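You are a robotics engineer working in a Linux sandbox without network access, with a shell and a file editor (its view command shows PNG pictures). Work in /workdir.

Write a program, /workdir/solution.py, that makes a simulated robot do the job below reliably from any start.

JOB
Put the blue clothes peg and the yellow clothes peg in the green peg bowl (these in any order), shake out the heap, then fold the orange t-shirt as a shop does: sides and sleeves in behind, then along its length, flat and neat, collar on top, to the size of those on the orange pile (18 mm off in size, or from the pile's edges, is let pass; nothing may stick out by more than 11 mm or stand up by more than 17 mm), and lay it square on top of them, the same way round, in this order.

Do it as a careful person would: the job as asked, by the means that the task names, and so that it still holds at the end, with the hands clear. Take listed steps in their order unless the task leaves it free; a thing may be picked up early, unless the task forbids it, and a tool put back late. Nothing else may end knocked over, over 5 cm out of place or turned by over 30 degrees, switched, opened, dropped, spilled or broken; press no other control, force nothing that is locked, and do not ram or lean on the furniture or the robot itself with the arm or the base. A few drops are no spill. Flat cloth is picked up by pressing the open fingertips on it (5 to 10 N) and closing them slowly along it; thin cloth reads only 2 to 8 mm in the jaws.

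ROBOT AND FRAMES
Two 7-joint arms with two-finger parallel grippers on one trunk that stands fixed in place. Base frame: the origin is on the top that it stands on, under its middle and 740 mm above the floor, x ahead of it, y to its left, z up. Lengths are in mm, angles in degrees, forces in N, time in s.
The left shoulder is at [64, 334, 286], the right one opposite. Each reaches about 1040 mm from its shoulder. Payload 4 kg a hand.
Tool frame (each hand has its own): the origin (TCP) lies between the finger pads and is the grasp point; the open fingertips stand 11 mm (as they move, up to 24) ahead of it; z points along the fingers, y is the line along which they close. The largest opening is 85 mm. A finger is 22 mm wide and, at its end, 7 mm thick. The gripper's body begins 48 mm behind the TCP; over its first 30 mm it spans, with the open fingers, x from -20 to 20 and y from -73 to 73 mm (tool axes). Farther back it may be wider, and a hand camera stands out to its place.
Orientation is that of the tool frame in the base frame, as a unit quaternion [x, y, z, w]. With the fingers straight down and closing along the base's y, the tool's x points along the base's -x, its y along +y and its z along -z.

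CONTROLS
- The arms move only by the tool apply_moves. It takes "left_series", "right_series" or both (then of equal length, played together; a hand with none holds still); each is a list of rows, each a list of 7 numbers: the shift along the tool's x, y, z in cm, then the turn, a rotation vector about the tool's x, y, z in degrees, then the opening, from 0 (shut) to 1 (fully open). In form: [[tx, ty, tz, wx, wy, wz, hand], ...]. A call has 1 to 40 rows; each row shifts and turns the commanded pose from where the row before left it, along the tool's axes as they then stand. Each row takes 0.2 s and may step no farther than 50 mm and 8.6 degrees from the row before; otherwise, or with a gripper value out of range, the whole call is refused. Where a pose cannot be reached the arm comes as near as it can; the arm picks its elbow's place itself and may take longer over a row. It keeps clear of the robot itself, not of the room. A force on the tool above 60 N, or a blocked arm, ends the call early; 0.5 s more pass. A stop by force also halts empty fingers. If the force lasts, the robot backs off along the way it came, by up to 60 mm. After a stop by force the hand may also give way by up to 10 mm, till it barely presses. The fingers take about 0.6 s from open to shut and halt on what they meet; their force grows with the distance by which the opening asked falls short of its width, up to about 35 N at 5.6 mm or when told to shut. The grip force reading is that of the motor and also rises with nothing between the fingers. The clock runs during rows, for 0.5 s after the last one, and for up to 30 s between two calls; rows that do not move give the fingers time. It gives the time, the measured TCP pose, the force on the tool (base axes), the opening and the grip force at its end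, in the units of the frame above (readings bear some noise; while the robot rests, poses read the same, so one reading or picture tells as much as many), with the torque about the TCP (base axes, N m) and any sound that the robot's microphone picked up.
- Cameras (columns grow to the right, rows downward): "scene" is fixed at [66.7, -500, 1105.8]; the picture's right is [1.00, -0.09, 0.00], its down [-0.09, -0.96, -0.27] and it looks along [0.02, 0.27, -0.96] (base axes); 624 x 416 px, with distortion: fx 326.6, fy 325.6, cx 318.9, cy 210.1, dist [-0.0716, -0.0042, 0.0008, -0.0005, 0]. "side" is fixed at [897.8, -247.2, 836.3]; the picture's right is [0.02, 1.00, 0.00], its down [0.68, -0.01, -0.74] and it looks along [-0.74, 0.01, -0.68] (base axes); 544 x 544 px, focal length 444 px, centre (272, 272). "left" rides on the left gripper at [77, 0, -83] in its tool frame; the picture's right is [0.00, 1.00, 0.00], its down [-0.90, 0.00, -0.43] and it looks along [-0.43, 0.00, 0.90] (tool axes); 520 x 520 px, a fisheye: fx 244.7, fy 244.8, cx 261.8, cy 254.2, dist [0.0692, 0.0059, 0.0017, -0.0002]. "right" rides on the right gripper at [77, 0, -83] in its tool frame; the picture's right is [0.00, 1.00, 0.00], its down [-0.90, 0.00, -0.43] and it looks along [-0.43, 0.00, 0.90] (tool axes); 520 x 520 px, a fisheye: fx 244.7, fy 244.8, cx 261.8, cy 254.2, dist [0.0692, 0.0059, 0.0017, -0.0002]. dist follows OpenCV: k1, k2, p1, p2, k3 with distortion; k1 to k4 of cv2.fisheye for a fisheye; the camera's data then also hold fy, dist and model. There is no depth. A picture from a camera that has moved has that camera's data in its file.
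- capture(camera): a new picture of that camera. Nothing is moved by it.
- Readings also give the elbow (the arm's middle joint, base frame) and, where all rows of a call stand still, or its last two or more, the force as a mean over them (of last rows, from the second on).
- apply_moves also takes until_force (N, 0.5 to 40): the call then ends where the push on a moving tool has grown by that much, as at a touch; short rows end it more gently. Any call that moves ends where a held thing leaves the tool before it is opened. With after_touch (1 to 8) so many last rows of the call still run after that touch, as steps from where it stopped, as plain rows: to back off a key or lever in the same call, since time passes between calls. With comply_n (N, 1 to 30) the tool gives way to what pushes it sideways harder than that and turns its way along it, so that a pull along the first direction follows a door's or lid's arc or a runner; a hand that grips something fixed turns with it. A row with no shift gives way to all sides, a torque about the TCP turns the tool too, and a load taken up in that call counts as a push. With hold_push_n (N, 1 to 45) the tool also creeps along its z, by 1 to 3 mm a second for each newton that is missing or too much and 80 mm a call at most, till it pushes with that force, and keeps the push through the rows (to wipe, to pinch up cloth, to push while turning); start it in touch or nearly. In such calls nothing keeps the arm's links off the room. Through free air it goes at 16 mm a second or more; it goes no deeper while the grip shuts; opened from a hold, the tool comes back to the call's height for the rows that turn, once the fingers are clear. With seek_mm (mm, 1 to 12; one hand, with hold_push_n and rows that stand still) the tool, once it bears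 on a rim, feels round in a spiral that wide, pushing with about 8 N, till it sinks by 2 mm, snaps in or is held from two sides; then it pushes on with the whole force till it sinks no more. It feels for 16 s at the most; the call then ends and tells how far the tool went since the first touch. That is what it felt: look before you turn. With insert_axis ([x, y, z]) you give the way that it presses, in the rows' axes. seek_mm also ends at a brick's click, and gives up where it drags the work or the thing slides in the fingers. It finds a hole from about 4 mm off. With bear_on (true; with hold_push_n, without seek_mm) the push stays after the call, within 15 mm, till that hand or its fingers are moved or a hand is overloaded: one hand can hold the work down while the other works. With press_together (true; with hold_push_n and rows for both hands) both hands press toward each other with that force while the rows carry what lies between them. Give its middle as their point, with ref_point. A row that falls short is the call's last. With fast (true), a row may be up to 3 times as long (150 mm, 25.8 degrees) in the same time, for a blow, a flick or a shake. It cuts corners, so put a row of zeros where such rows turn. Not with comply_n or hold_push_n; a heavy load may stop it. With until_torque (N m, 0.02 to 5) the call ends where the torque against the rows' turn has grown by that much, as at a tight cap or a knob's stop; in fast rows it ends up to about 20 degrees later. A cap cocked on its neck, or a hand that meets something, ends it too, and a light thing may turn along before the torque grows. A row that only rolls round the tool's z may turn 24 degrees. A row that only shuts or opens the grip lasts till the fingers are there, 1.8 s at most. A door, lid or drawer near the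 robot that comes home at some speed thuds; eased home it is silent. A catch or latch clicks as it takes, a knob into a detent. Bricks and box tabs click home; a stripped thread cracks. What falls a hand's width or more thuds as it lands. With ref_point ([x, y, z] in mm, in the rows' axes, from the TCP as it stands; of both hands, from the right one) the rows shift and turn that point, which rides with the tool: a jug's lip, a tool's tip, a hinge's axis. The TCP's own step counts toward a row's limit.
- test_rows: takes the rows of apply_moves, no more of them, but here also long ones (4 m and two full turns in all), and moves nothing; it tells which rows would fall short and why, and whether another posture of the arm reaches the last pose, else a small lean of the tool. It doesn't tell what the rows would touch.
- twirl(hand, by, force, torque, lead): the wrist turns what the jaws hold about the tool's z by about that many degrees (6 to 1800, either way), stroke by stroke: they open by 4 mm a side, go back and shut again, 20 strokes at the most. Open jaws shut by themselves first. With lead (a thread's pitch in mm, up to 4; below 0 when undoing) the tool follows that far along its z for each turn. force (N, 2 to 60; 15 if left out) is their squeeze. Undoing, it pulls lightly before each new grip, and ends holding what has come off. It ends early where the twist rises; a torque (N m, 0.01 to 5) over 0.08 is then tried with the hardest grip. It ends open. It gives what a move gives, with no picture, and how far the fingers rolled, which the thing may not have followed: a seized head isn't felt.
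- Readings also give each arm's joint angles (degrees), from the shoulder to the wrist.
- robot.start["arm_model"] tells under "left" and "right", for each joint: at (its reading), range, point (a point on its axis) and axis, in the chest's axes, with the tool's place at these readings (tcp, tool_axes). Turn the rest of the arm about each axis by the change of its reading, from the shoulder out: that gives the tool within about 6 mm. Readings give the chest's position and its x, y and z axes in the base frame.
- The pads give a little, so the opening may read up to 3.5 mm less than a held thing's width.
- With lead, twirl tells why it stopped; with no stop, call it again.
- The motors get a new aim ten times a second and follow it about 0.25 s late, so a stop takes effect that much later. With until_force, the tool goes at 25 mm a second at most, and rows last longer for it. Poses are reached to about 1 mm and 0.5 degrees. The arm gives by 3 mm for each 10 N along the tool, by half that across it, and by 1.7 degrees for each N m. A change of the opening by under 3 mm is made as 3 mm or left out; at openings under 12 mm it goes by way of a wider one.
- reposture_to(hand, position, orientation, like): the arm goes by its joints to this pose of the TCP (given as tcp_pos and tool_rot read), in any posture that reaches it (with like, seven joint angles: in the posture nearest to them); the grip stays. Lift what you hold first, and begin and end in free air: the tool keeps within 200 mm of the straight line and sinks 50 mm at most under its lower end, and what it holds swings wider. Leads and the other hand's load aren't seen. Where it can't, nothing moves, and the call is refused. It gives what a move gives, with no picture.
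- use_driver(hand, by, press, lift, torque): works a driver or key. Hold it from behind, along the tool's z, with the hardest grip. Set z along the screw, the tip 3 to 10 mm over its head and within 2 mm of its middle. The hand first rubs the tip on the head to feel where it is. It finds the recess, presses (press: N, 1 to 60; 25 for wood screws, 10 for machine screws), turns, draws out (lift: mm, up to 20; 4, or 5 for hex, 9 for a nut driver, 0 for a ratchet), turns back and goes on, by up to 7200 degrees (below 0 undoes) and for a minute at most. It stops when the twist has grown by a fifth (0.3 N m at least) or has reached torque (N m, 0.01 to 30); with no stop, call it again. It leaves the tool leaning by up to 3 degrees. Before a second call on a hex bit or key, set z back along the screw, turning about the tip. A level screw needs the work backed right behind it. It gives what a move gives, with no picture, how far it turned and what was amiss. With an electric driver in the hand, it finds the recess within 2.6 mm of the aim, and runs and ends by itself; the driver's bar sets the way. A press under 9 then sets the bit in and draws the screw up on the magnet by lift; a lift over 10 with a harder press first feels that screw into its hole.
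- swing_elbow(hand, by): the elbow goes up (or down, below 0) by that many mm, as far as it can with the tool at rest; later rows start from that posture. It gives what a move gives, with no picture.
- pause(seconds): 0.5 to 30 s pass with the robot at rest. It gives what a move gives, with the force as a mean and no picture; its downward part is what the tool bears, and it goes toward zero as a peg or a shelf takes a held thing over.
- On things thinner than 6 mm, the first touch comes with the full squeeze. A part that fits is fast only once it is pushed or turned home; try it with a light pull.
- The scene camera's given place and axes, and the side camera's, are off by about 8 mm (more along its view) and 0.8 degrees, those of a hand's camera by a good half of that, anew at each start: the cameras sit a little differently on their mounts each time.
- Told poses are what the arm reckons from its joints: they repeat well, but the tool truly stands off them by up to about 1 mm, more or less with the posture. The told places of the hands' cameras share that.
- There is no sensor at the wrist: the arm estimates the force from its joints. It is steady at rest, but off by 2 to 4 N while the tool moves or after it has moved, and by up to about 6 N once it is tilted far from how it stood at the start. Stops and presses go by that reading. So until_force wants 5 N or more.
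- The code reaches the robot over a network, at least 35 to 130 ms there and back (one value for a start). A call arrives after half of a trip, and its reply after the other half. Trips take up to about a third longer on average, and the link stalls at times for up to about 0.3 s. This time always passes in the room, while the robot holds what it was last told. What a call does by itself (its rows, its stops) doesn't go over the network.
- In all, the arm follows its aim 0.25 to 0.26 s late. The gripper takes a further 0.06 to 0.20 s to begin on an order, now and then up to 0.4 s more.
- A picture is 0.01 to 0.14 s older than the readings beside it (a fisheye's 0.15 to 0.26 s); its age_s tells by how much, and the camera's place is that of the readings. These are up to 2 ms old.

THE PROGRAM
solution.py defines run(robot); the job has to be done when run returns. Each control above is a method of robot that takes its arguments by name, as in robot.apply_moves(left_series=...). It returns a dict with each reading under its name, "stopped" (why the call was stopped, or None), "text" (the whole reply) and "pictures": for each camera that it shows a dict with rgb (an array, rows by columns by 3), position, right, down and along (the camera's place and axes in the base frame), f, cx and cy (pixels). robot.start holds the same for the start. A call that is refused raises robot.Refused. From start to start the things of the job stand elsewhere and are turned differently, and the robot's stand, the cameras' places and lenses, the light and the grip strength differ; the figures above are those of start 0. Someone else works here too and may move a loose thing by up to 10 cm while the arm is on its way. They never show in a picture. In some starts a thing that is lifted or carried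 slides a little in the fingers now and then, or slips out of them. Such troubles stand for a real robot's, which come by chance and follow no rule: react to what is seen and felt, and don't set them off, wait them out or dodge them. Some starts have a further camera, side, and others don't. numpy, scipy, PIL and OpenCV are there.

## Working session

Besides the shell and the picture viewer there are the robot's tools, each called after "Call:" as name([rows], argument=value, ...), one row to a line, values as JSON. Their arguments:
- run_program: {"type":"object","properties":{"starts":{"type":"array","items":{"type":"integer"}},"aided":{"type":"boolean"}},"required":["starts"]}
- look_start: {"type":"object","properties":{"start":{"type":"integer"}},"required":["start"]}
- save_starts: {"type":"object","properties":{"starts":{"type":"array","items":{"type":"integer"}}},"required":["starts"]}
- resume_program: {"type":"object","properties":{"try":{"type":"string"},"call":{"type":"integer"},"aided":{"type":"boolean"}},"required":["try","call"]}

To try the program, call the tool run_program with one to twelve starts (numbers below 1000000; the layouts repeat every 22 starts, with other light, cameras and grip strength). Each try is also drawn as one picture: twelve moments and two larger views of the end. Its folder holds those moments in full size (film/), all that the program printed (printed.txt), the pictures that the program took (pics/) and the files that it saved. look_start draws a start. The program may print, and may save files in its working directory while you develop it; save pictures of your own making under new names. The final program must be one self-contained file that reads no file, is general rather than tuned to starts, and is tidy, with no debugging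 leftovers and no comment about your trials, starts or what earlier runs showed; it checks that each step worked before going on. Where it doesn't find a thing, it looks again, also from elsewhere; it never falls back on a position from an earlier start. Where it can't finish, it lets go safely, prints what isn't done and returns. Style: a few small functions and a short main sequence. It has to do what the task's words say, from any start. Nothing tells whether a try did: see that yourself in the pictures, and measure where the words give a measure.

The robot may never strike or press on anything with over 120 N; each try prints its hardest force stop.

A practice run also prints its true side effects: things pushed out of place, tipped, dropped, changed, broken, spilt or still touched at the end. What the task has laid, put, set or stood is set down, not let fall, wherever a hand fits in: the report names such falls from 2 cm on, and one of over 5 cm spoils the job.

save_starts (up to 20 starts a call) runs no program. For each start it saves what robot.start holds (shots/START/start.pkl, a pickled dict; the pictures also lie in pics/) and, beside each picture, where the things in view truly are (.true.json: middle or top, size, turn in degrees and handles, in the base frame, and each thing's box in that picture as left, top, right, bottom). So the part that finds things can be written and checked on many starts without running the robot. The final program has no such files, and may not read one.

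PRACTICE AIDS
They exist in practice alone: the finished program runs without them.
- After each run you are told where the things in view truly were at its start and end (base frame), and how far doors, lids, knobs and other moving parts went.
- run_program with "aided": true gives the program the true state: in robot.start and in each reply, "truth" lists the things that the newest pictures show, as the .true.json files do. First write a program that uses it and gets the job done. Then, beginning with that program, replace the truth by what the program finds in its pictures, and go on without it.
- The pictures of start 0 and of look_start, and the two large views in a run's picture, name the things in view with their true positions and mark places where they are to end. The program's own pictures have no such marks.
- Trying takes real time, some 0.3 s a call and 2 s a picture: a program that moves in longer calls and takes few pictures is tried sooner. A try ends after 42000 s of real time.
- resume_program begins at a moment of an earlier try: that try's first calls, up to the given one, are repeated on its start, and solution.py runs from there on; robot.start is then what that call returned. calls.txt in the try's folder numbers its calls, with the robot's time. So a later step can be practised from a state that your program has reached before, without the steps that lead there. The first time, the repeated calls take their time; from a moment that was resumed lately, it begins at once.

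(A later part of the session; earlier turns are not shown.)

View /workdir/pics/t.png

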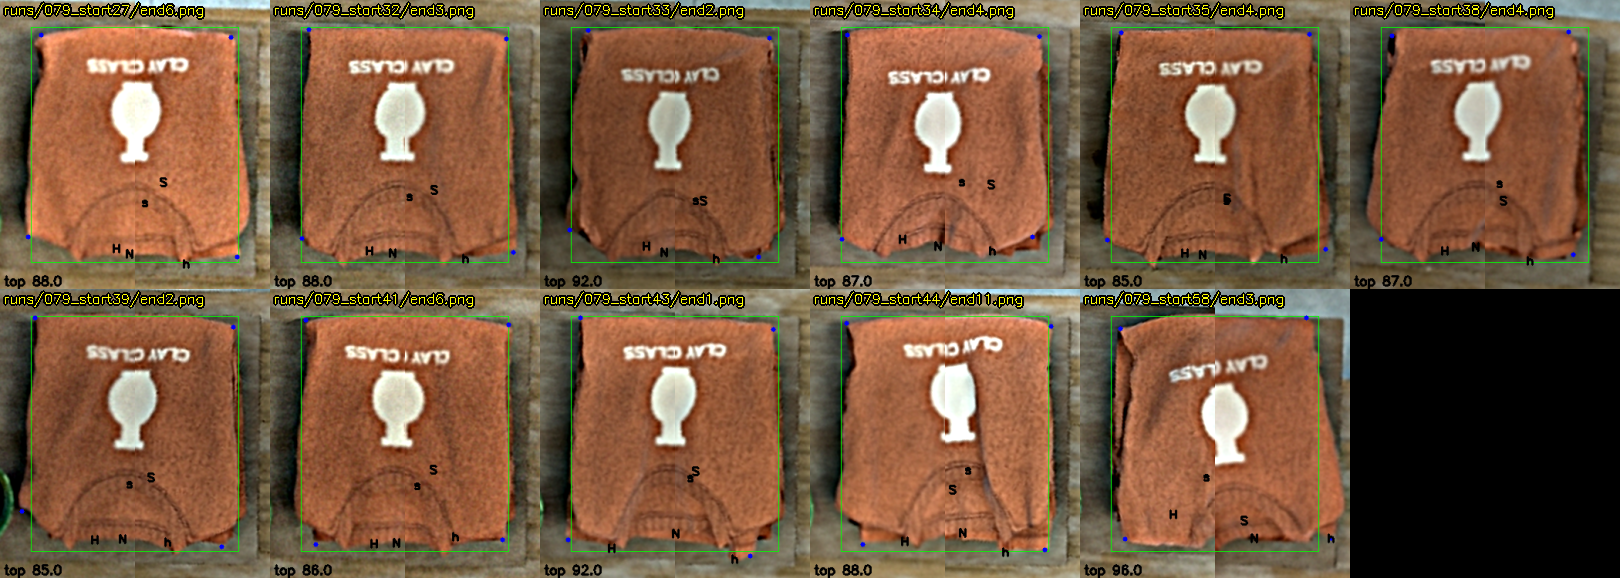

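```bash
cd /workdir && wc -l src/*.py && cat src/a_motion.py src/b_rig.py src/c_eyes.py
```

```text
  167 src/a_motion.py
  212 src/b_rig.py
  135 src/c_eyes.py
  197 src/d_find.py
  121 src/e_pegs.py
   84 src/f_cloth.py
  195 src/g_spread.py
  127 src/h_fold.py
   53 src/i_main.py
 1291 total
from collections import namedtuple
from contextlib import suppress

import cv2
import numpy as np
from scipy import ndimage, optimize
from scipy.spatial.transform import Rotation

HANDS = ("left", "right")
OTHER = {"left": "right", "right": "left"}
SIDE = {"left": 1, "right": -1}
UP = np.array([0.0, 0.0, 1.0])
JAWS = 85.0
CAMERA = 77.0
WRIST = 310.0
ELBOW = 38.0


class Setback(Exception):
    """A step did not work out."""


# ---------------------------------------------------------------- geometry

def vec(*parts):
    return np.array(parts, float)


def unit(v):
    return np.asarray(v, float) / np.linalg.norm(v)


def at(point, z):
    return vec(point[0], point[1], z)


def heading(v):
    return np.degrees(np.arctan2(v[1], v[0]))


def wrapped(angle):
    return (angle + 180) % 360 - 180


def toward(angle):
    return vec(np.cos(np.radians(angle)), np.sin(np.radians(angle)), 0)


def turn(axis, angle):
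    return Rotation.from_rotvec(unit(axis) * np.radians(angle)).as_matrix()


def aim(azimuth, elevation, roll=0.0):
    """Tool axes with the fingers pointing this way; without roll the camera is on top."""
    level = np.column_stack([UP, vec(0, -1, 0), vec(1, 0, 0)])
    return turn(UP, azimuth) @ turn(vec(0, -1, 0), elevation) @ level @ turn(UP, roll)


def tip_reach(opening):
    """How far the fingertips stand ahead of the TCP."""
    return np.interp(opening, [0, 25, 38, 51, 68, 85], [24.4, 24.1, 23.1, 21.2, 17.4, 11.4])


# ---------------------------------------------------------------- arms

Step = namedtuple("Step", "pos rot opening rows", defaults=(None, None, None, 1))


def touching(point, height, rot, opening=0.0, rows=1):
    """The step that brings the fingertips over a point."""
    return Step(at(point, height) - rot[:, 2] * tip_reach(opening), rot, opening, rows)


def filled(way, start):
    """The way with all that its steps leave out taken from the step before."""
    steps = [start]
    for step in way:
        steps.append(Step(*[old if new is None else new for old, new in zip(steps[-1], step)]))
    return steps[1:]


def sampled(way, parts=8):
    """Positions and axes at even parts of each leg of a way."""
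    share = np.arange(1, parts + 1)[:, None] / parts
    pos, rot = [way[0].pos[None]], [way[0].rot[None]]
    for a, b in zip(way, way[1:]):
        pos.append(a.pos + share * (b.pos - a.pos))
        rot.append(a.rot @ Rotation.from_rotvec(share * Rotation.from_matrix(a.rot.T @ b.rot).as_rotvec()).as_matrix())
    return np.concatenate(pos), np.concatenate(rot)


class Chain:
    """Kinematics of one arm, for many postures at once."""

    HAND_BALLS = np.array([[0, 0, -240], [0, 0, -170], [0, 0, -110], [0, 40, -65], [0, -40, -65],
                           [77, 0, -88], [55, 25, -165], [55, -25, -165], [0, 0, 0]], float)
    RADII = np.array([48, 48, 48, 48, 44, 42, 42, 42, 42, 44, 42, 24, 24, 34, 24, 24, 24], float)

    def __init__(self, model, chest):
        self.rest = np.radians(model["at"])
        self.low, self.high = np.radians(model["range"]).T
        self.points = np.array(model["point"]) + chest
        self.axes = np.array([unit(a) for a in model["axis"]])
        self.tcp = np.array(model["tcp"]) + chest
        self.tool = Rotation.from_matrix(np.array(model["tool_axes"]).T).as_matrix()
        self.cross = np.array([np.cross(np.eye(3), a) for a in self.axes])
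        self.foot = at(self.points[0], 0)

    def place(self, q):
        """TCP, tool axes, joint points and joint axes."""
        change = (q - self.rest)[..., None, None]
        turns = np.eye(3) + np.sin(change) * self.cross + (1 - np.cos(change)) * (self.cross @ self.cross)
        rot, shift = np.eye(3)[None], np.zeros((len(q), 3))
        points, axes = np.empty((2, len(q), 7, 3))
        for i in range(7):
            points[:, i], axes[:, i] = rot @ self.points[i] + shift, rot @ self.axes[i]
            rot = rot @ turns[:, i]
            shift = points[:, i] - rot @ self.points[i]
        return rot @ self.tcp + shift, rot @ self.tool, points, axes

    def solve(self, q, pos, rot, rounds):
        """Least joint motion to a pose, as the arm itself does it, and what is left over in mm."""
        for _ in range(rounds):
            tcp, tool, points, axes = self.place(q)
            miss = np.hstack([(pos - tcp) / 300, Rotation.from_matrix(rot @ tool.swapaxes(1, 2)).as_rotvec()])
            jac = np.concatenate([np.cross(axes, tcp[:, None] - points) / 300, axes], 2)
            step = (jac @ np.linalg.solve(jac.swapaxes(1, 2) @ jac + 5e-4 * np.eye(6), miss[..., None]))[..., 0]
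            step /= np.maximum(1, 2 * np.abs(step).max(1, keepdims=True))
            q = np.clip(q + step, self.low, self.high)
        return q, 300 * np.linalg.norm(miss, axis=1)

    def balls(self, q):
        """Middles of the balls that cover the arm."""
        tcp, tool, points, _ = self.place(q)
        share = np.arange(1, 5)[:, None] / 4
        links = [points[:, a, None] + share * (points[:, b, None] - points[:, a, None]) for a, b in ((1, 3), (3, 5))]
        return np.concatenate(links + [tcp[:, None] + self.HAND_BALLS @ tool.swapaxes(1, 2)], 1)

    def strain(self, tip, fingers):
        """How far the arm is from ease with the fingertips here, for each of these directions of the fingers."""
        wrist = tip - fingers * (WRIST + 20) - self.points[1]
        span, out = np.linalg.norm(wrist, axis=1), np.linalg.norm(wrist[:, :2], axis=1)
        upper, fore = np.linalg.norm(self.points[[3, 5]] - self.points[[1, 3]], axis=1)
        slope = np.arctan2(wrist[:, 2], out) - np.arccos(np.clip((span ** 2 + fore ** 2 - upper ** 2) / (2 * span * fore), -1, 1))
        forearm = np.c_[wrist[:, :2] * (np.cos(slope) / out)[:, None], np.sin(slope)]
        bend = np.degrees(np.arccos((forearm * fingers).sum(1).clip(-1, 1)))
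        return (np.maximum([span - 695, 275 - span, 220 - out, 3 * (bend - 98)], 0) ** 2).sum(0)

    def eased(self, step):
        """The step with the tool leant about its tip as far as the arm needs it; low down the jaws stay nearly level."""
        tip = step.pos + step.rot[:, 2] * tip_reach(step.opening)
        leans, awry = np.mgrid[-60:61:4, -60:61:4, :1].reshape(3, -1).T, 0
        if tip[2] < 80:
            level, awry = np.mgrid[-30:31, -4:5:4].reshape(2, -1)
            leans = np.outer(level, step.rot[:, 1]) + np.outer(awry, np.cross(UP, step.rot[:, 1]))
        turns = Rotation.from_rotvec(np.radians(leans))
        costs = (leans ** 2).sum(1) / 4 + 45 * awry ** 2 + self.strain(tip, turns.apply(step.rot[:, 2]))
        lean = turns[costs.argmin()].as_matrix()
        return step._replace(pos=tip + lean @ (step.pos - tip), rot=lean @ step.rot)

    def postures(self, pos, rot):
        """Postures with the elbow up that reach a pose."""
        bearing = np.radians(heading(pos - WRIST * rot[:, 2] - self.foot)) * self.axes[0, 2]
        seeds = [[bearing + swing, 0.6, swing * 1.2, 1.6, twist, bend, roll]
                 for swing in (-0.7, -0.35, 0, 0.35, 0.7) for twist, bend in ((0, 0.9), (0, -0.9)) for roll in (-2, 0, 2)]
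        q, miss = self.solve(np.array(seeds), pos, rot, 16)
        return q[miss < 1]


Plan = namedtuple("Plan", "merit room way posture track")


class Rig:
    """Both arms: readings, planning of postures and moves."""

    def __init__(self, robot):
        self.robot, self.state = robot, robot.start
        chest = vec(*robot.start["chest position"])
        self.chain = {h: Chain(robot.start["arm_model"][h], chest) for h in HANDS}
        self.asked = {h: self.opening(h) for h in HANDS}
        self.posts = {"mast": (vec(0, 0), 25, 2000), "mast foot": (vec(30, 0), 45, 110),
                      "room behind the left shoulder": (vec(-20, 700), 260, 2000)}
        self.walls = []

    def pos(self, hand):
        return vec(*self.state[hand + "_tcp_pos"])

    def rot(self, hand):
        return Rotation.from_quat(self.state[hand + "_tool_rot"]).as_matrix()

    def opening(self, hand):
        return self.state[hand + "_opening"]

    def force(self, hand):
        return vec(*self.state[hand + "_contact_force"])

    def joints(self, hand):
        return np.radians([self.state[hand + "_joint angles"]])

    def here(self, hand):
        return Step(self.pos(hand), self.rot(hand), self.asked[hand])

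    def tip(self, hand):
        return self.pos(hand) + self.rot(hand)[:, 2] * tip_reach(self.opening(hand))

    def holds(self, hand):
        return self.asked[hand] < 12 and self.opening(hand) > self.asked[hand] + 0.6

    def wait(self, seconds):
        self.state = self.robot.pause(seconds=seconds)

    def move(self, ways, pace=48.0, **options):
        """Plays the hands' ways together, leg by leg, at `pace` mm a row at most."""
        count = max(len(way) for way in ways.values())
        ways = {h: filled([Step()] + way + [Step()] * (count - len(way)), self.here(h)) for h, way in ways.items()}
        series = {h: [] for h in ways}
        for i in range(count):
            legs = {h: (w[i], w[i + 1], Rotation.from_matrix(w[i].rot.T @ w[i + 1].rot).as_rotvec()) for h, w in ways.items()}
            rows = int(np.ceil(max(max(np.linalg.norm(b.pos - a.pos) / pace, b.rows,
                                       np.degrees(np.linalg.norm(spin)) / max(8.4, pace / 5.9)) for a, b, spin in legs.values())))
            for h, (a, b, spin) in legs.items():
                for k in range(rows):
                    axes = a.rot @ Rotation.from_rotvec(spin * k / rows).as_matrix()
                    opening = np.clip((a.opening + (b.opening - a.opening) * (k + 1) / rows) / JAWS, 0, 1)
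                    series[h].append(np.r_[(b.pos - a.pos) @ axes / rows / 10, np.degrees(spin) / rows, opening].tolist())
        for first in range(0, len(series[h]), 40):
            part = {h: rows[first:first + 40] for h, rows in series.items()}
            fast = {"fast": True} if pace > 50 else {}
            self.state = self.robot.apply_moves(**{h + "_series": rows for h, rows in part.items()}, **options, **fast)
            self.asked.update({h: rows[-1][6] * JAWS for h, rows in part.items()})
            if self.state["stopped"]:
                return False
        return all(np.linalg.norm(self.pos(h) - way[-1].pos) < 15 for h, way in ways.items())

    def go(self, ways, pace=48.0):
        if not self.move(ways, pace):
            raise Setback(self.state["stopped"] or "a move fell short")

    def room(self, hand, q, others):
        """How well postures keep off joint limits and obstacles: below 0 they do not, 1 is ample."""
        chain = self.chain[hand]
        balls = chain.balls(q)
        gaps = [balls[..., 2] + np.where(np.arange(len(Chain.RADII)) < 16, 12, 99)]
        for centre, radius, height in [*self.posts.values(), (self.chain[OTHER[hand]].foot[:2], 55, 335)]:
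            gaps.append(np.hypot(np.maximum(np.linalg.norm(balls[..., :2] - centre, axis=2) - radius, 0),
                                 np.maximum(balls[..., 2] - height, 0)))
        own = np.hypot(np.linalg.norm(balls[..., :2] - chain.foot[:2], axis=2), np.maximum(balls[..., 2] - 286, 0)) - 52
        gaps.append(np.where(np.arange(len(Chain.RADII)) > 5, own, 999))
        gaps += [(balls - point) @ normal for point, normal in self.walls]
        if others is not None:
            gaps.append((np.linalg.norm(balls[:, :, None] - others, axis=3) - Chain.RADII).min(2))
        clear = (np.min(gaps, 0) - Chain.RADII).min(1)
        slack = np.degrees(np.minimum(q - chain.low, chain.high - q)) / vec(25, 15, 25, 8, 25, 12, 20)
        return np.minimum((clear - 10) / 40, slack.min(1) - 0.1), balls

    def trace(self, hand, q, ways, others=None):
        """Follows one way for each posture: the least room on it, the last postures and the balls all along."""
        cache = {id(way): way for way in ways}
        cache = {key: sampled(way) for key, way in cache.items()}
        pos, rot = (np.stack([cache[id(way)][k] for way in ways], 1) for k in (0, 1))
        least, track = np.ones(len(q)), []
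        for k in range(len(pos)):
            q, miss = self.chain[hand].solve(q, pos[k], rot[k], 3)
            room, balls = self.room(hand, q, None if others is None else others[min(k, len(others) - 1)])
            least = np.minimum(least, np.where(miss > 6, -miss / 20, room))
            track.append(balls)
        return least, q, np.stack(track, 1)

    def mind_elbows(self, ways):
        """Raises an elbow that has drifted, where the arm gets through these ways better for it."""
        ways = {h: [self.here(h)] + way for h, way in ways.items()}
        tracks = {h: self.trace(h, self.joints(h), [way])[2][0] for h, way in ways.items()}
        for hand, way in ways.items():
            q = np.r_[self.joints(hand), self.chain[hand].postures(way[0].pos, way[0].rot)]
            raised = np.argmin(4 * np.abs(q[:, 2]) + np.abs(q - q[0])[:, 4:].max(1))
            now, then = self.trace(hand, q[[0, raised]], [way, way], tracks.get(OTHER[hand]))[0]
            if now < min(0, then - 0.3):
                with suppress(self.robot.Refused):
                    self.state = self.robot.swing_elbow(hand=hand, by=150)

    def standing(self, hand):
        return self.chain[hand].balls(self.joints(hand))

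    def body(self, camera):
        """Balls (x, y, z, radius) that cover what this camera may see of the robot."""
        balls = [vec(0, 0, 50, 85)]
        for hand in HANDS:
            balls += [vec(*self.chain[hand].foot[:2], z, 58) for z in range(20, 320, 55)]
            if hand != camera:
                balls += [*np.c_[self.standing(hand)[0], 1.6 * Chain.RADII], vec(*self.pos(hand), 35 + self.opening(hand) / 2)]
        return np.array(balls)

    def plan(self, hand, ways, others=None):
        """The best of several ways (earlier ones are preferred) and the posture to begin it in."""
        ways = [[self.chain[hand].eased(step) for step in filled(way, self.here(hand))] for way in ways]
        starts = [self.chain[hand].postures(way[0].pos, way[0].rot) for way in ways]
        which = np.concatenate([np.full(len(q), i) for i, q in enumerate(starts)]).astype(int)
        if not len(which):
            return Plan(-99, -99, ways[0], None, None)
        starts = np.concatenate(starts)
        room, ends, track = self.trace(hand, starts, [ways[i] for i in which], others)
        awkward = (np.abs(starts[:, 2]) + np.abs(ends[:, 2])) / 8 + np.abs(starts - self.joints(hand)).max(1) / 12
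        merit = room + 2 * np.minimum(room, 0.25) - awkward - 0.4 * which / len(ways)
        best = merit.argmax()
        return Plan(merit[best], room[best], ways[which[best]], starts[best], track[best])

    def enter(self, hand, plan, others=None, detour=True):
        """Brings the hand to the first pose of a plan, straight if that leaves it room; returns the track ahead of it."""
        first = plan.way[0]
        room, q, _ = self.trace(hand, self.joints(hand), [[self.here(hand), first]], self.standing(OTHER[hand]))
        rest = self.trace(hand, q, [plan.way], others)[0]
        if min(room[0], rest[0]) < min(plan.room - 0.03, 0.6) or np.abs(q - plan.posture)[0, :3].max() > 0.6:
            try:
                self.state = self.robot.reposture_to(hand=hand, position=first.pos.tolist(), like=np.degrees(plan.posture).tolist(),
                                                     orientation=Rotation.from_matrix(first.rot).as_quat().tolist())
            except self.robot.Refused:
                if room[0] < -0.1 and detour:
                    self.stand_aside(hand)
                    return self.enter(hand, plan, others, detour=False)
                if room[0] < -0.1:
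                    raise Setback(f"the {hand} arm finds no way")
        self.go({hand: [first]})
        return self.trace(hand, self.joints(hand), [plan.way])[2][0]

    def begin(self, plans):
        """Goes to the beginnings of these plans and returns the rest of their ways."""
        if min(plan.room for plan in plans.values()) < -0.12:
            raise Setback("a place is out of reach")
        free = {h: self.room(h, plan.posture[None], self.standing(OTHER[h]))[0][0] for h, plan in plans.items()}
        order = sorted(plans, key=free.get, reverse=True)
        if len(plans) > 1 and free[order[0]] < min(0.3, plans[order[0]].room - 0.05):
            self.stand_aside(order[1])
        tracks = {hand: plan.track for hand, plan in plans.items()}
        for hand in order:
            tracks[hand] = self.enter(hand, plans[hand], tracks.get(OTHER[hand]))
        return {hand: plan.way[1:] for hand, plan in plans.items()}

    def aside(self, hand):
        """A plan that takes this hand out of the other's way."""
        return self.plan(hand, [[Step(at(self.chain[hand].foot + 320 * toward(15 * SIDE[hand]), 400), aim(15 * SIDE[hand], -90))]])

    def stand_aside(self, hand):
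        self.enter(hand, self.aside(hand), detour=False)

    def one(self, ways, hands=HANDS):
        """Begins the best of these ways with the hand that suits it; returns that hand and the rest of the way."""
        plans = {h: self.plan(h, ways, self.aside(OTHER[h]).track) for h in hands}
        hand = max(plans, key=lambda h: plans[h].merit)
        plan = plans[hand]
        if self.trace(hand, plan.posture[None], [plan.way], self.standing(OTHER[hand]))[0][0] < plan.room - 0.01:
            self.stand_aside(OTHER[hand])
        return hand, self.begin({hand: plan})[hand]

    def pair(self, choices):
        """Plans for both hands, to be played together, from the ways that each has to choose from."""
        plans = {"left": self.plan("left", choices["left"])}
        for hand in ("right", "left", "right"):
            plans[hand] = self.plan(hand, choices[hand], plans[OTHER[hand]].track)
            if not -0.7 < plans[hand].room < 0.7:
                break
        return plans

    def both(self, options):
        """Begins the first of these pairs of choices that leaves ample room, else the best one."""
        best = None
        for rank, choices in enumerate(options):
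            plans = self.pair(choices)
            merit = min(plan.merit for plan in plans.values()) - 0.03 * rank
            if best is None or merit > best[0]:
                best = merit, plans
            if merit > 0.7:
                break
        return self.begin(best[1])


def open_hands(rig, hands):
    for hand in hands:
        above = Step(at(rig.pos(hand), max(rig.pos(hand)[2], 230)), rig.rot(hand), 50)
        rig.move({hand: [Step(opening=max(rig.asked[hand], 30), rows=3), rig.chain[hand].eased(above)]})


# ---------------------------------------------------------------- cameras

CELL = 2.0
GRID = np.stack(np.meshgrid(np.arange(-220, 860, CELL), np.arange(-1000, 760, CELL), indexing="ij"), -1)


def blur(image, size):
    return cv2.GaussianBlur(image.astype(np.float32), (0, 0), size / CELL)


def grown(mask, by):
    """The mask widened by so many mm, or narrowed if that is below 0."""
    if by < 0:
        return ~grown(~mask, -by)
    return cv2.distanceTransform((~mask).astype(np.uint8), cv2.DIST_L2, 5) <= by / CELL


def near(point, radius):
    return np.linalg.norm(GRID - point[:2], axis=2) < radius


def area(mask):
    return mask.sum() * CELL ** 2


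def blobs(mask, least):
    """The connected parts of at least this area, the largest first."""
    labels = ndimage.label(mask)[0]
    sizes = np.bincount(labels.ravel())[1:] * CELL ** 2
    return [labels == i + 1 for i in np.argsort(-sizes)[:8] if sizes[i] >= least]


class View:
    """A picture (a hand's without its fingers), to be seen from straight above on the cells of GRID."""

    def __init__(self, picture, camera, mounts, body):
        self.picture, self.camera, self.mounts, self.body = picture, camera, mounts, body
        self.rgb = picture["rgb"][:int(picture["cy"]) + 22 if camera in HANDS else None].astype(np.float32)
        self.wood = self.wood_tint()

    def pose(self, error=None):
        """The camera's place and axes, with the error of its mount taken out."""
        error = self.mounts[self.camera] if error is None else error
        axes = np.array([self.picture[name] for name in ("right", "down", "along")])
        return self.picture["position"] + error[:3] @ axes, Rotation.from_rotvec(np.radians(error[3:])).as_matrix() @ axes

    def pixels(self, points):
        lens = self.picture
        origin, axes = self.pose()
        x, y, z = np.moveaxis(((points - origin) @ axes.T).astype(np.float32), -1, 0)
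        k, spread = [float(v) for v in lens.get("dist", [0] * 5)], np.hypot(x, y) + 1e-6
        angle = np.arctan2(spread, z)
        if lens.get("model") == "fisheye":
            scale = angle * np.polyval(k[::-1] + [1], angle ** 2) / spread
        else:
            scale = np.polyval([k[4], k[1], k[0], 1], np.tan(np.minimum(angle, 1)) ** 2) / np.maximum(z, 1)
        return [np.where(angle < 1.02, centre + focal * scale * offset, -9).astype(np.float32)
                for centre, focal, offset in ((lens["cx"], lens["f"], x), (lens["cy"], lens.get("fy", lens["f"]), y))]

    def hidden(self, points):
        """Which points lie behind the robot's own body."""
        rays, balls = points - self.picture["position"], self.body[:, :3] - self.picture["position"]
        along = rays @ balls.T / np.linalg.norm(rays, axis=2, keepdims=True)
        return (along > np.sqrt(np.maximum((balls ** 2).sum(1) - self.body[:, 3] ** 2, 0))).any(2)

    def top(self, height):
        """Log colours on the plane at this height, and which cells are in sight."""
        points = np.dstack([GRID, np.full(GRID.shape[:2], height)])
        column, row = self.pixels(points)
        inside = (column > 0) & (column < self.rgb.shape[1] - 1) & (row > 0) & (row < len(self.rgb) - 1)
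        hidden = self.hidden(points[2::4, 2::4]).repeat(4, 0).repeat(4, 1)
        return np.log(cv2.remap(self.rgb, column, row, cv2.INTER_LINEAR) + 4), inside & ~hidden

    def wood_tint(self):
        """The table's tint in this picture: the commonest one before the robot, unless that is the cloth's."""
        colour, seen = self.top(0)
        tints = -np.diff(colour[seen & (np.abs(GRID - (200, -150)) < (200, 600)).all(2)])
        counts = ndimage.gaussian_filter(np.histogram2d(*tints.T, bins=200, range=[(-1, 1)] * 2)[0], (3, 5))
        score = counts + 0.8 * np.roll(counts, (-37, -13), (0, 1))
        peak = vec(*np.unravel_index(score.argmax(), score.shape)) / 100 - 1
        alike = (np.abs(tints - peak) < (0.11, 0.25)).all(1)
        return np.median(tints[alike], 0) if alike.any() else peak

    def tints(self, height):
        """Redness (across the range of the wood's own tints), yellowness and log colours; NaN out of sight."""
        colour, seen = self.top(height)
        colour[~seen] = np.nan
        red, yellow = np.moveaxis(-np.diff(colour) - self.wood, 2, 0)
        return red - 0.42 * yellow, yellow, colour


def grain(view):
    """The pattern of the bare table, and where it is seen."""
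    red, yellow, _ = view.tints(0)
    red, yellow = blur(np.nan_to_num(red, nan=1), 4), blur(np.nan_to_num(yellow), 3)
    return yellow, (np.abs(red) < 0.07) & (np.abs(yellow) < 0.2)


def matches(first, second, half=18, slack=14):
    """Pairs of places at which two patterns show the same patch."""
    free = grown(first[1] & second[1], -CELL * (half + 10))
    pairs, wide = [], half + slack
    for i, j in np.argwhere(free[wide:-wide:half, wide:-wide:half]) * half + wide:
        fit = cv2.matchTemplate(second[0][i - wide:i + wide + 1, j - wide:j + wide + 1],
                                first[0][i - half:i + half + 1, j - half:j + half + 1], cv2.TM_CCOEFF_NORMED)
        peak = np.maximum(fit - fit.max() + 0.03, 0)
        if fit.max() > 0.9 and peak[1:-1, 1:-1].sum() > 0.999 * peak.sum():
            pairs.append([GRID[i, j], GRID[i, j] + (vec(*ndimage.center_of_mass(peak)) - slack) * CELL])
    return np.array(pairs).reshape(-1, 2, 2)


def mount_errors(views):
    """How each camera sits on its mount (mm, degrees), such that all views agree on the table's pattern."""
    cameras = sorted({view.camera for view in views})
    spread = np.array([vec(5, 5, 6, 0.5, 0.5, 0.5) * (1 if camera in HANDS else 2) for camera in cameras])
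    grains, links = [grain(view) for view in views], []
    for a, b in zip(*np.triu_indices(len(views), 1)):
        pairs = matches(grains[a], grains[b])
        links.append([(view, (np.c_[places, np.zeros(len(places))] - view.pose()[0]) @ view.pose()[1].T)
                      for view, places in ((views[a], pairs[:, 0]), (views[b], pairs[:, 1]))])

    def errors(guess):
        return dict(zip(cameras, guess.reshape(-1, 6) * spread))

    def landing(view, rays, guess):
        origin, axes = view.pose(errors(guess)[view.camera])
        rays = rays @ axes
        return origin[:2] - rays[:, :2] * origin[2] / rays[:, 2:]

    def misses(guess):
        return np.concatenate([guess] + [(landing(*a, guess) - landing(*b, guess)).ravel() / 2 for a, b in links])

    return errors(optimize.least_squares(misses, np.zeros(spread.size), loss="soft_l1").x)
```

```bash
cd /workdir && cat src/d_find.py src/e_pegs.py src/f_cloth.py
```

```text
# ---------------------------------------------------------------- finding things

COLOURS = {
    "blue": lambda red, yellow: yellow < -0.36,
    "yellow": lambda red, yellow: (yellow > -0.04) & (red < -0.08) & (red + 0.42 * yellow > -0.18),
    "green": lambda red, yellow: (red + 0.42 * yellow < -0.26) & (yellow > -0.08),
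    "tan": lambda red, yellow: (np.abs(red) < 0.045) & (yellow > -0.03) & (yellow < 0.2),
}


class Box(namedtuple("Box", "middle axis size")):
    """A rectangle: its middle, the heading of its first side and the lengths of its sides."""

    def point(self, along, across):
        return self.middle + along * toward(self.axis) + across * toward(self.axis + 90)

    def local(self, points):
        return (points[..., :2] - self.middle[:2]) @ turn(UP, self.axis)[:2, :2]

    def holds(self, points, margin=0.0):
        return (np.abs(self.local(points)) < self.size / 2 + margin).all(-1)


def boxed(mask, axis=0.0, height=0.0):
    """The least rectangle round a mask, with the first side nearest to this heading."""
    middle, size, angle = cv2.minAreaRect(GRID[mask].astype(np.float32))
    quarters = round((axis - angle) / 90)
    return Box(at(middle, height), angle + 90 * quarters, np.roll(size, quarters) + CELL)


def agreed(sightings):
    """Of pairs (mask, in sight): the cells that are in the mask wherever they are in sight."""
    masks, seen = np.array(sightings).swapaxes(0, 1)
    return masks.any(0) & ~(seen & ~masks).any(0)


def coloured(views, name, height):
    tints = [view.tints(height)[:2] for view in views]
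    return agreed([(COLOURS[name](blur(red, 1.5), blur(yellow, 1.5)), np.isfinite(blur(red, 1.5))) for red, yellow in tints])


def fabric(view, height):
    """Where this view shows orange cloth with its print, what is in sight, and the print alone."""
    red, yellow, colour = view.tints(height)
    washed_out = np.interp(np.exp(colour[..., 0]), [204, 244, 259], [0, 0.04, 0.115])
    orange, seen = blur(np.nan_to_num(red + washed_out), 1.5) > 0.16, np.isfinite(blur(red, 1.5))
    gaps = ndimage.label(seen & ~orange)[0]
    holes = (np.bincount(gaps.ravel())[gaps] * CELL ** 2 < 12000) & grown(orange, 40)
    shade = blur(np.where(orange, np.nan_to_num(colour[..., 0]), 0), 20) / (blur(orange, 20) + 1e-6)
    return orange | holes, seen, holes & (colour[..., 2] + view.wood.sum() > shade + 0.1)


def cloth(views, height):
    """Where cloth lies; the scene camera counts only where no hand sees."""
    sightings = [fabric(view, height)[:2] for view in views]
    close = np.any([seen for view, (_, seen) in zip(views, sightings) if view.camera in HANDS], 0)
    return agreed([(mask, seen if view.camera in HANDS else seen & ~close) for view, (mask, seen) in zip(views, sightings)])


def find_table(views):
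    """The table's top, as far to the left as the work goes; its axis points from the wall to the front edge."""
    parts = blobs(grown(grown(grown(coloured(views, "tan", 0), -4), 54), -50) & (GRID[..., 1] < 440), 2e5)
    if not parts:
        raise Setback("the table is not in sight")
    return min((boxed(parts[0], axis) for axis in (-30, 30)), key=lambda box: box.size[0])


def crossing(origins, points):
    """The place nearest to the rays from these origins through these points."""
    across = [np.eye(3) - np.outer(unit(p - o), unit(p - o)) for o, p in zip(origins, points)]
    return np.linalg.solve(sum(across), sum(a @ o for a, o in zip(across, origins)))


def squared(mask, axis, height):
    """The rectangle that follows the middle parts of the four sides of a rounded mask."""
    box = boxed(mask, axis, height)
    rim = box.local(GRID[mask & grown(~mask, CELL)])
    lines = []
    for i, sign in ((0, 1), (0, -1), (1, 1), (1, -1)):
        side = rim[(sign * rim[:, i] > 0.25 * box.size[i]) & (np.abs(rim[:, 1 - i]) < 0.38 * box.size[1 - i])]
        lines.append(np.polyfit(side[:, 1 - i], side[:, i], 1))
    slopes, ends = np.array(lines).T
    ends = ends.reshape(2, 2)
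    return Box(box.point(*ends.mean(1)), box.axis + np.degrees(slopes @ vec(-1, -1, 1, 1) / 4), ends @ vec(1, -1) + CELL)


def find_pile(views, where):
    """The top of the pile; its axis points from the collar over the print to the fold."""
    for part in blobs(cloth(views, 40) & where, 25000):
        box = boxed(part)
        prints = [(view.pose()[0], white & part) for view in views for _, seen, white in [fabric(view, 40)]
                  if seen[part].mean() > 0.97 and area(white & part) > 1000]
        if area(part) > 0.84 * box.size.prod() and box.size.max() < 300 and len(prints) > 1:
            mark = crossing([origin for origin, _ in prints], [at(GRID[white].mean(0), 40) for _, white in prints])
            return squared(blobs(cloth(views, mark[2] - 7) & grown(part, 20), 0)[0], heading(mark - box.middle), mark[2])


def print_on(views, top):
    """The print on top of the pile."""
    return agreed([fabric(view, top.middle[2])[:0:-1] for view in views if view.camera in HANDS]) & top.holds(GRID)


def find_bowl(views, where):
    for part in blobs(grown(grown(coloured(views, "green", 45) & where, 10), -10), 3000):
        middle, radius = cv2.minEnclosingCircle(GRID[part].astype(np.float32))
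        if radius < 80:
            return Box(at(middle, 45), 0, vec(2, 2) * radius)


def find_peg(views, where, colour):
    green = ndimage.binary_fill_holes(coloured(views, "green", 20))
    mask = coloured(views, colour, 20) & where & ~(grown(green, 5) & grown(~green, 5))
    for part in blobs(grown(grown(mask, 4), -4), 350):
        cells = GRID[part]
        axis = heading(np.linalg.eigh(np.cov(cells.T))[1][:, 1])
        low, high = np.percentile(Box(vec(0, 0), axis, None).local(cells), [1, 99], 0)
        length, width = high - low
        if 1.7 * width < length < 95:
            return Box(turn(UP, axis) @ at((low + high) / 2, 20), axis, high - low)


def find_shirt(views, where):
    """The outline of the loose shirt, and its print as far as that shows."""
    for part in blobs(grown(grown(cloth(views, 4) & where, -3), 3), 12000):
        return ndimage.binary_fill_holes(part), part & np.any([fabric(view, 4)[2] for view in views if view.camera in HANDS], 0)


def relief(views, box):
    """Points on the surface within a box, at the heights where two views show the same weave."""
    along, across = np.meshgrid(*[np.arange(-side / 2, side / 2, 1.5) for side in box.size])
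    places = box.point(along[..., None], across[..., None])

    def weave(view, rise):
        light = np.log(cv2.remap(view.rgb, *view.pixels(places + rise * UP), cv2.INTER_CUBIC).sum(2).clip(1))
        detail = blur(light, 1.6) - blur(light, 6)
        return detail / np.sqrt(blur(detail ** 2, 6) + 1e-9)

    rises = np.arange(-6, 70, 1.5)
    fits = np.array([blur(weave(views[0], rise) * weave(views[1], rise), 14) for rise in rises])
    heights = ndimage.median_filter(rises[fits.argmax(0)][::4, ::4], 5)
    return (places[::4, ::4] + heights[..., None] * UP)[fits.max(0)[::4, ::4] > 0.25]


class Eyes:
    """Takes pictures; at first it learns how the cameras sit and where the table is."""

    def __init__(self, rig):
        self.rig, self.mounts = rig, {camera: np.zeros(6) for camera in HANDS + ("scene",)}
        first = [View(rig.state["pictures"][camera], camera, self.mounts, rig.body(camera)) for camera in self.mounts]
        self.learn_table(first)
        self.latest = self.look_round()
        self.mounts.update(mount_errors(first[:2] + self.latest))
        self.learn_table(first[:2] + self.latest)

    def learn_table(self, views):
        self.table = find_table(views)
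        self.top = self.table.holds(GRID, 10)
        self.rig.walls = [(self.table.point(ELBOW - self.table.size[0] / 2, 0), toward(self.table.axis))]

    def snap(self, camera):
        return View(self.rig.robot.capture(camera=camera)["pictures"][camera], camera, self.mounts, self.rig.body(camera))

    def lookout(self, hand, spot, apart, height):
        """The way that aims this hand's camera at a spot, from as near above it as the arm comes with ease."""
        foot = self.rig.chain[hand].foot
        way = at(spot, 0) + vec(0, SIDE[hand] * apart / 2, 0) - foot
        reach = np.clip(np.linalg.norm(way), 320, 620)
        slant = np.degrees(np.arctan2((at(spot, 0) - foot) @ unit(way) - reach, height + 80))
        return [Step(at(foot + unit(way) * (reach - CAMERA), height), aim(heading(way), slant - 92))]

    def look(self, spots, apart=0, height=400):
        choices = {hand: [self.lookout(hand, spot, apart, height)] for hand, spot in spots.items()}
        if len(spots) > 1:
            self.rig.both([choices])
        else:
            self.rig.one(*choices.values(), hands=spots)
        self.rig.wait(0.5)
        return [self.snap(hand) for hand in spots]

    def look_round(self):
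        right = self.rig.chain["right"].foot + 350 * toward(self.table.axis - 66)
        return self.look({"left": (380, 200), "right": right}) + [self.snap("scene")] + self.look_at((335, -120))

    def look_at(self, spot):
        """Pictures from both hands, side by side over a spot."""
        return self.look(dict.fromkeys(HANDS, spot), apart=280) + [self.snap("scene")]

    def find(self, name, finder, views):
        """What a finder sees in these views, or else on a new look round."""
        found = finder(views)
        if found is None:
            found = finder(self.look_round())
        if found is None:
            raise Setback(f"the {name} is not in sight")
        return found


# ---------------------------------------------------------------- pegs

def take_peg(rig, eyes, colour, peg):
    """Looks at the peg from close by and grips it across; returns the hand that holds it."""
    rots = [aim(peg.axis + half, -90) for half in (0, 180)]
    hand, way = rig.one([[touching(peg.middle - 50 * rot[:, 0], 150, rot, 36), touching(peg.middle, 12, rot, 36)] for rot in rots])
    rig.wait(0.5)
    peg = find_peg([eyes.snap(hand)], near(peg.middle, 70), colour)
    if peg is None or peg.size[0] < 55:
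        raise Setback(f"the {colour} peg has moved")
    yaw = heading(way[0].rot[:, 0])
    rot = rig.chain[hand].eased(touching(peg.middle, 12, aim(yaw + wrapped(2 * (peg.axis - yaw)) / 2, -90), 36)).rot
    rig.go({hand: [touching(peg.middle, 75, rot, 36), touching(peg.middle, 32, rot, 36, rows=2)]})
    rig.move({hand: [touching(peg.middle, 0, rot, 36)]}, pace=2.5, until_force=6)
    floor = rig.tip(hand)[2]
    rig.go({hand: [touching(peg.middle, floor + 3, rot, 36), Step(opening=10, rows=4), Step(rows=3)]})
    rig.go({hand: [Step(rig.pos(hand) + 140 * UP, rows=5)]})
    if not 11 < rig.opening(hand) < 26:
        raise Setback(f"the {colour} peg is not in the jaws")
    return hand


def lower_into_bowl(rig, eyes, hand, bowl, offset):
    """Sets the held peg down in the bowl, lying along y, this far ahead of the middle."""
    rots = [aim(yaw, -90) for yaw in (-90, 90)]
    for _ in range(3):
        ways = [[touching(bowl.middle - CAMERA * rot[:, 0], 170, rot, 10), touching(bowl.middle, 20, rot, 10)] for rot in rots]
        _, way = rig.one(ways, [hand])
        rig.wait(0.5)
        before, bowl = bowl, eyes.find("bowl", lambda views: find_bowl(views, eyes.top), [eyes.snap(hand)])
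        if np.linalg.norm(bowl.middle - before.middle) < 15:
            break
    spot, rot = bowl.middle + vec(offset, 0, 0), way[0].rot
    rig.go({hand: [touching(spot, 95, rot, 10), touching(spot, 60, rot, 10, rows=2)]})
    rig.move({hand: [touching(spot, 6, rot, 10)]}, pace=2.5, until_force=5)
    rig.go({hand: [Step(rig.pos(hand) + UP, opening=26, rows=3), Step(rows=2), Step(rig.pos(hand) + 60 * UP, rows=4), touching(spot, 170, rot, 26)]})


def stow_peg(rig, eyes, colour, offset, stowed):
    """One attempt at a peg; true if it lies in the bowl already, where the other one may have come to hide it."""
    def finder(views):
        return find_peg([view for view in views if view.camera in HANDS], eyes.top, colour)

    if colour in stowed and not (finder(eyes.latest) or finder(eyes.look_round())):
        return True
    bowl = eyes.find("bowl", lambda views: find_bowl(views, eyes.top), eyes.latest)
    peg = eyes.find(colour + " peg", finder, eyes.latest)
    if np.linalg.norm((peg.middle - bowl.middle)[:2]) < bowl.size[0] / 3:
        stowed.add(colour)
        return True
    stowed.discard(colour)
    hand = take_peg(rig, eyes, colour, peg)
    lower_into_bowl(rig, eyes, hand, bowl, offset)
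    eyes.latest = eyes.look({hand: rig.tip(hand)}, height=260)
    return False


def put_back(rig, eyes):
    """After a setback, sets down a peg that is still held, lifts the hands and looks round."""
    for hand in HANDS:
        if rig.holds(hand):
            rig.move({hand: [touching(rig.tip(hand), 2, rig.rot(hand), rig.asked[hand])]}, pace=5, until_force=5)
    open_hands(rig, HANDS)
    eyes.latest = eyes.look_round()


def stow_pegs(rig, eyes):
    """Goes on until both pegs are seen in the bowl."""
    stowed = set()
    for _ in range(12):
        try:
            if all(stow_peg(rig, eyes, colour, offset, stowed) for colour, offset in (("blue", -13), ("yellow", 13))):
                return
        except Setback as setback:
            print("Taking the peg anew:", setback)
            put_back(rig, eyes)
    raise Setback("a peg does not get into the bowl")


# ---------------------------------------------------------------- board

def board_rims(eyes, pile):
    """How far to the right and left of the pile's middle the board under pile and bowl ends."""
    bowl = eyes.find("bowl", lambda views: find_bowl(views, eyes.top), eyes.latest)
    return -pile.size[1] / 2 - 33, max(pile.local(bowl.middle)[1] + bowl.size[0] / 2, pile.size[1] / 2) + 16


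def push_board(rig, pile, goal, rims):
    """Sets two fingertips down behind the end of the board, and slides it until the pile is at the goal."""
    along, across = pile.local(goal.middle)
    rim = rims[int(across < 0)]
    slant = np.clip(along / across, -0.3, 0.3)
    contact = 0.6 * slant * (rim - np.mean(rims))
    start, end = pile.point(contact, rim - 45 * np.sign(across)), goal.point(contact + slant * across - along, rim)
    back = unit(at(start - end, 0))
    places = [(start, 160, pile), (start, 25, pile), (start, 6, pile), (end, 6, goal), (end + 12 * back, 10, goal), (end + 25 * back, 160, goal)]
    hand, way = rig.one([[touching(place, z, turn(vec(0, 1, 0), lean) @ aim(box.axis + quarter, -90), JAWS) for place, z, box in places]
                         for lean in (0, 3) for quarter in (90, -90)])
    rig.go({hand: way[:1]})
    if not rig.move({hand: way[1:2]}, until_force=8):
        raise Setback("there is no room beside the board")
    rig.go({hand: way[2:3]}, pace=20)
    rig.go({hand: way[3:]})


def slide_board(rig, eyes, pile, goal, rims):
    """Slides the board until the pile stands at the goal; returns the pile as it is seen there."""
    for _ in range(5):
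        views = eyes.look_at(pile.middle)
        top = eyes.find("pile", lambda seen: blobs(cloth(seen, 50) & near(pile.middle, 400), 25000) or None, views)[0]
        pile = pile._replace(middle=at(GRID[top].mean(0), pile.middle[2]))
        length = abs(pile.local(goal.middle)[1])
        if length < 18:
            return pile
        share = 0.6 if length > 280 else 1
        stage = Box(*[now + share * (then - now) for now, then in zip(pile, goal)])
        push_board(rig, pile, stage, rims)
        pile = stage
    raise Setback("the board does not slide to its place")


# ---------------------------------------------------------------- handling cloth

Bar = namedtuple("Bar", "middle height facing half lean splay opening rows", defaults=(0, 0, 0, 1))


def bar_end(bar, side, half_turn):
    """The step for the hand at one end of the line between two pinches; the jaws close across that line."""
    across = toward(bar.facing + 90)
    rot = turn(across, bar.lean) @ turn(toward(bar.facing), -side * bar.splay) @ aim(bar.facing + 90 * side + half_turn, -90)
    return touching(at(bar.middle, 0) + side * bar.half * across, bar.height, rot, bar.opening, bar.rows)


def bar_on(first, second, facing):
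    """The bar between two points on the table, facing as nearly this way as it can."""
    turned = (heading(second - first) - facing) % 180 - 90
    return Bar((at(first, 0) + at(second, 0)) / 2, 0, facing + turned, np.linalg.norm(second - first) / 2)


def descent(bar, opening=40):
    return [bar._replace(height=bar.height + above, opening=opening, rows=rows) for above, rows in ((170, 1), (70, 1), (9, 2), (0, 2))]


def begin_bars(rig, routes):
    return rig.both([{hand: [[bar_end(bar, swap * SIDE[hand], half_turn) for bar in bars] for half_turn in (0, 180)] for hand in HANDS}
                     for bars in routes for swap in (1, -1)])


def part(ways, first, last=None):
    return {hand: way[first:last] for hand, way in ways.items()}


def check_hold(rig, hands):
    if not all(rig.holds(hand) for hand in hands):
        raise Setback("the shirt is not in the jaws")


def pinch(rig, ways):
    """Presses the open fingertips on the cloth and closes them; returns the rest of the ways."""
    rig.go(part(ways, 0, 1))
    free = {hand: rig.force(hand)[2] for hand in ways}
    rig.go(part(ways, 1, 2))
    for _ in range(3):
        room = {hand: rig.pos(hand)[2] - way[2].pos[2] - 11 * abs(way[2].rot[2, 0]) for hand, way in ways.items()}
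        sink = {hand: min(room[hand] - 0.5, 5, (7 - rig.force(hand)[2] + free[hand]) * 0.6) for hand in ways}
        if max(np.abs(list(sink.values()))) < 2:
            break
        rig.go({hand: [Step(rig.pos(hand) - sink[hand] * UP)] for hand in ways})
    rig.go({hand: [Step(rig.pos(hand) + 2 * UP, opening=0), Step(rows=2)] for hand in ways})
    check_hold(rig, ways)
    return part(ways, 3)


def carry(rig, ways, pace=48.0):
    rig.mind_elbows(ways)
    rig.go(ways, pace)
    check_hold(rig, ways)


def shake(rig, hands, swing, times):
    rests = {hand: rig.here(hand) for hand in hands}
    rig.move({hand: [rig.chain[hand].eased(rest._replace(pos=rest.pos + swing)), Step(), rest, Step()] * times + [Step(rows=2)]
              for hand, rest in rests.items()}, pace=145)


def stretch(rig, most):
    """Draws the hands apart until the cloth between them is taut; returns half their distance."""
    line = unit(rig.tip("left") - rig.tip("right"))
    slack = max(most - np.linalg.norm(rig.tip("left") - rig.tip("right")), 0) / 2
    rig.move({hand: [Step(rig.pos(hand) + SIDE[hand] * slack * line)] for hand in HANDS}, pace=5, until_force=5)
    return np.linalg.norm(rig.tip("left") - rig.tip("right")) / 2


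def widened(ways, by):
    """Two hands' ways, each so much farther from the other."""
    return {hand: [own._replace(pos=own.pos + by * unit(at(own.pos - other.pos, 0))) for own, other in zip(way, ways[OTHER[hand]])]
            for hand, way in ways.items()}


def letting_go(bar, drift):
    return [bar._replace(middle=bar.middle + drift, height=bar.height + 5, opening=36, rows=3),
            bar._replace(middle=bar.middle + 2 * drift, height=bar.height + 50, opening=50, rows=2),
            bar._replace(middle=bar.middle + 2 * drift, height=bar.height + 180, opening=50)]
```

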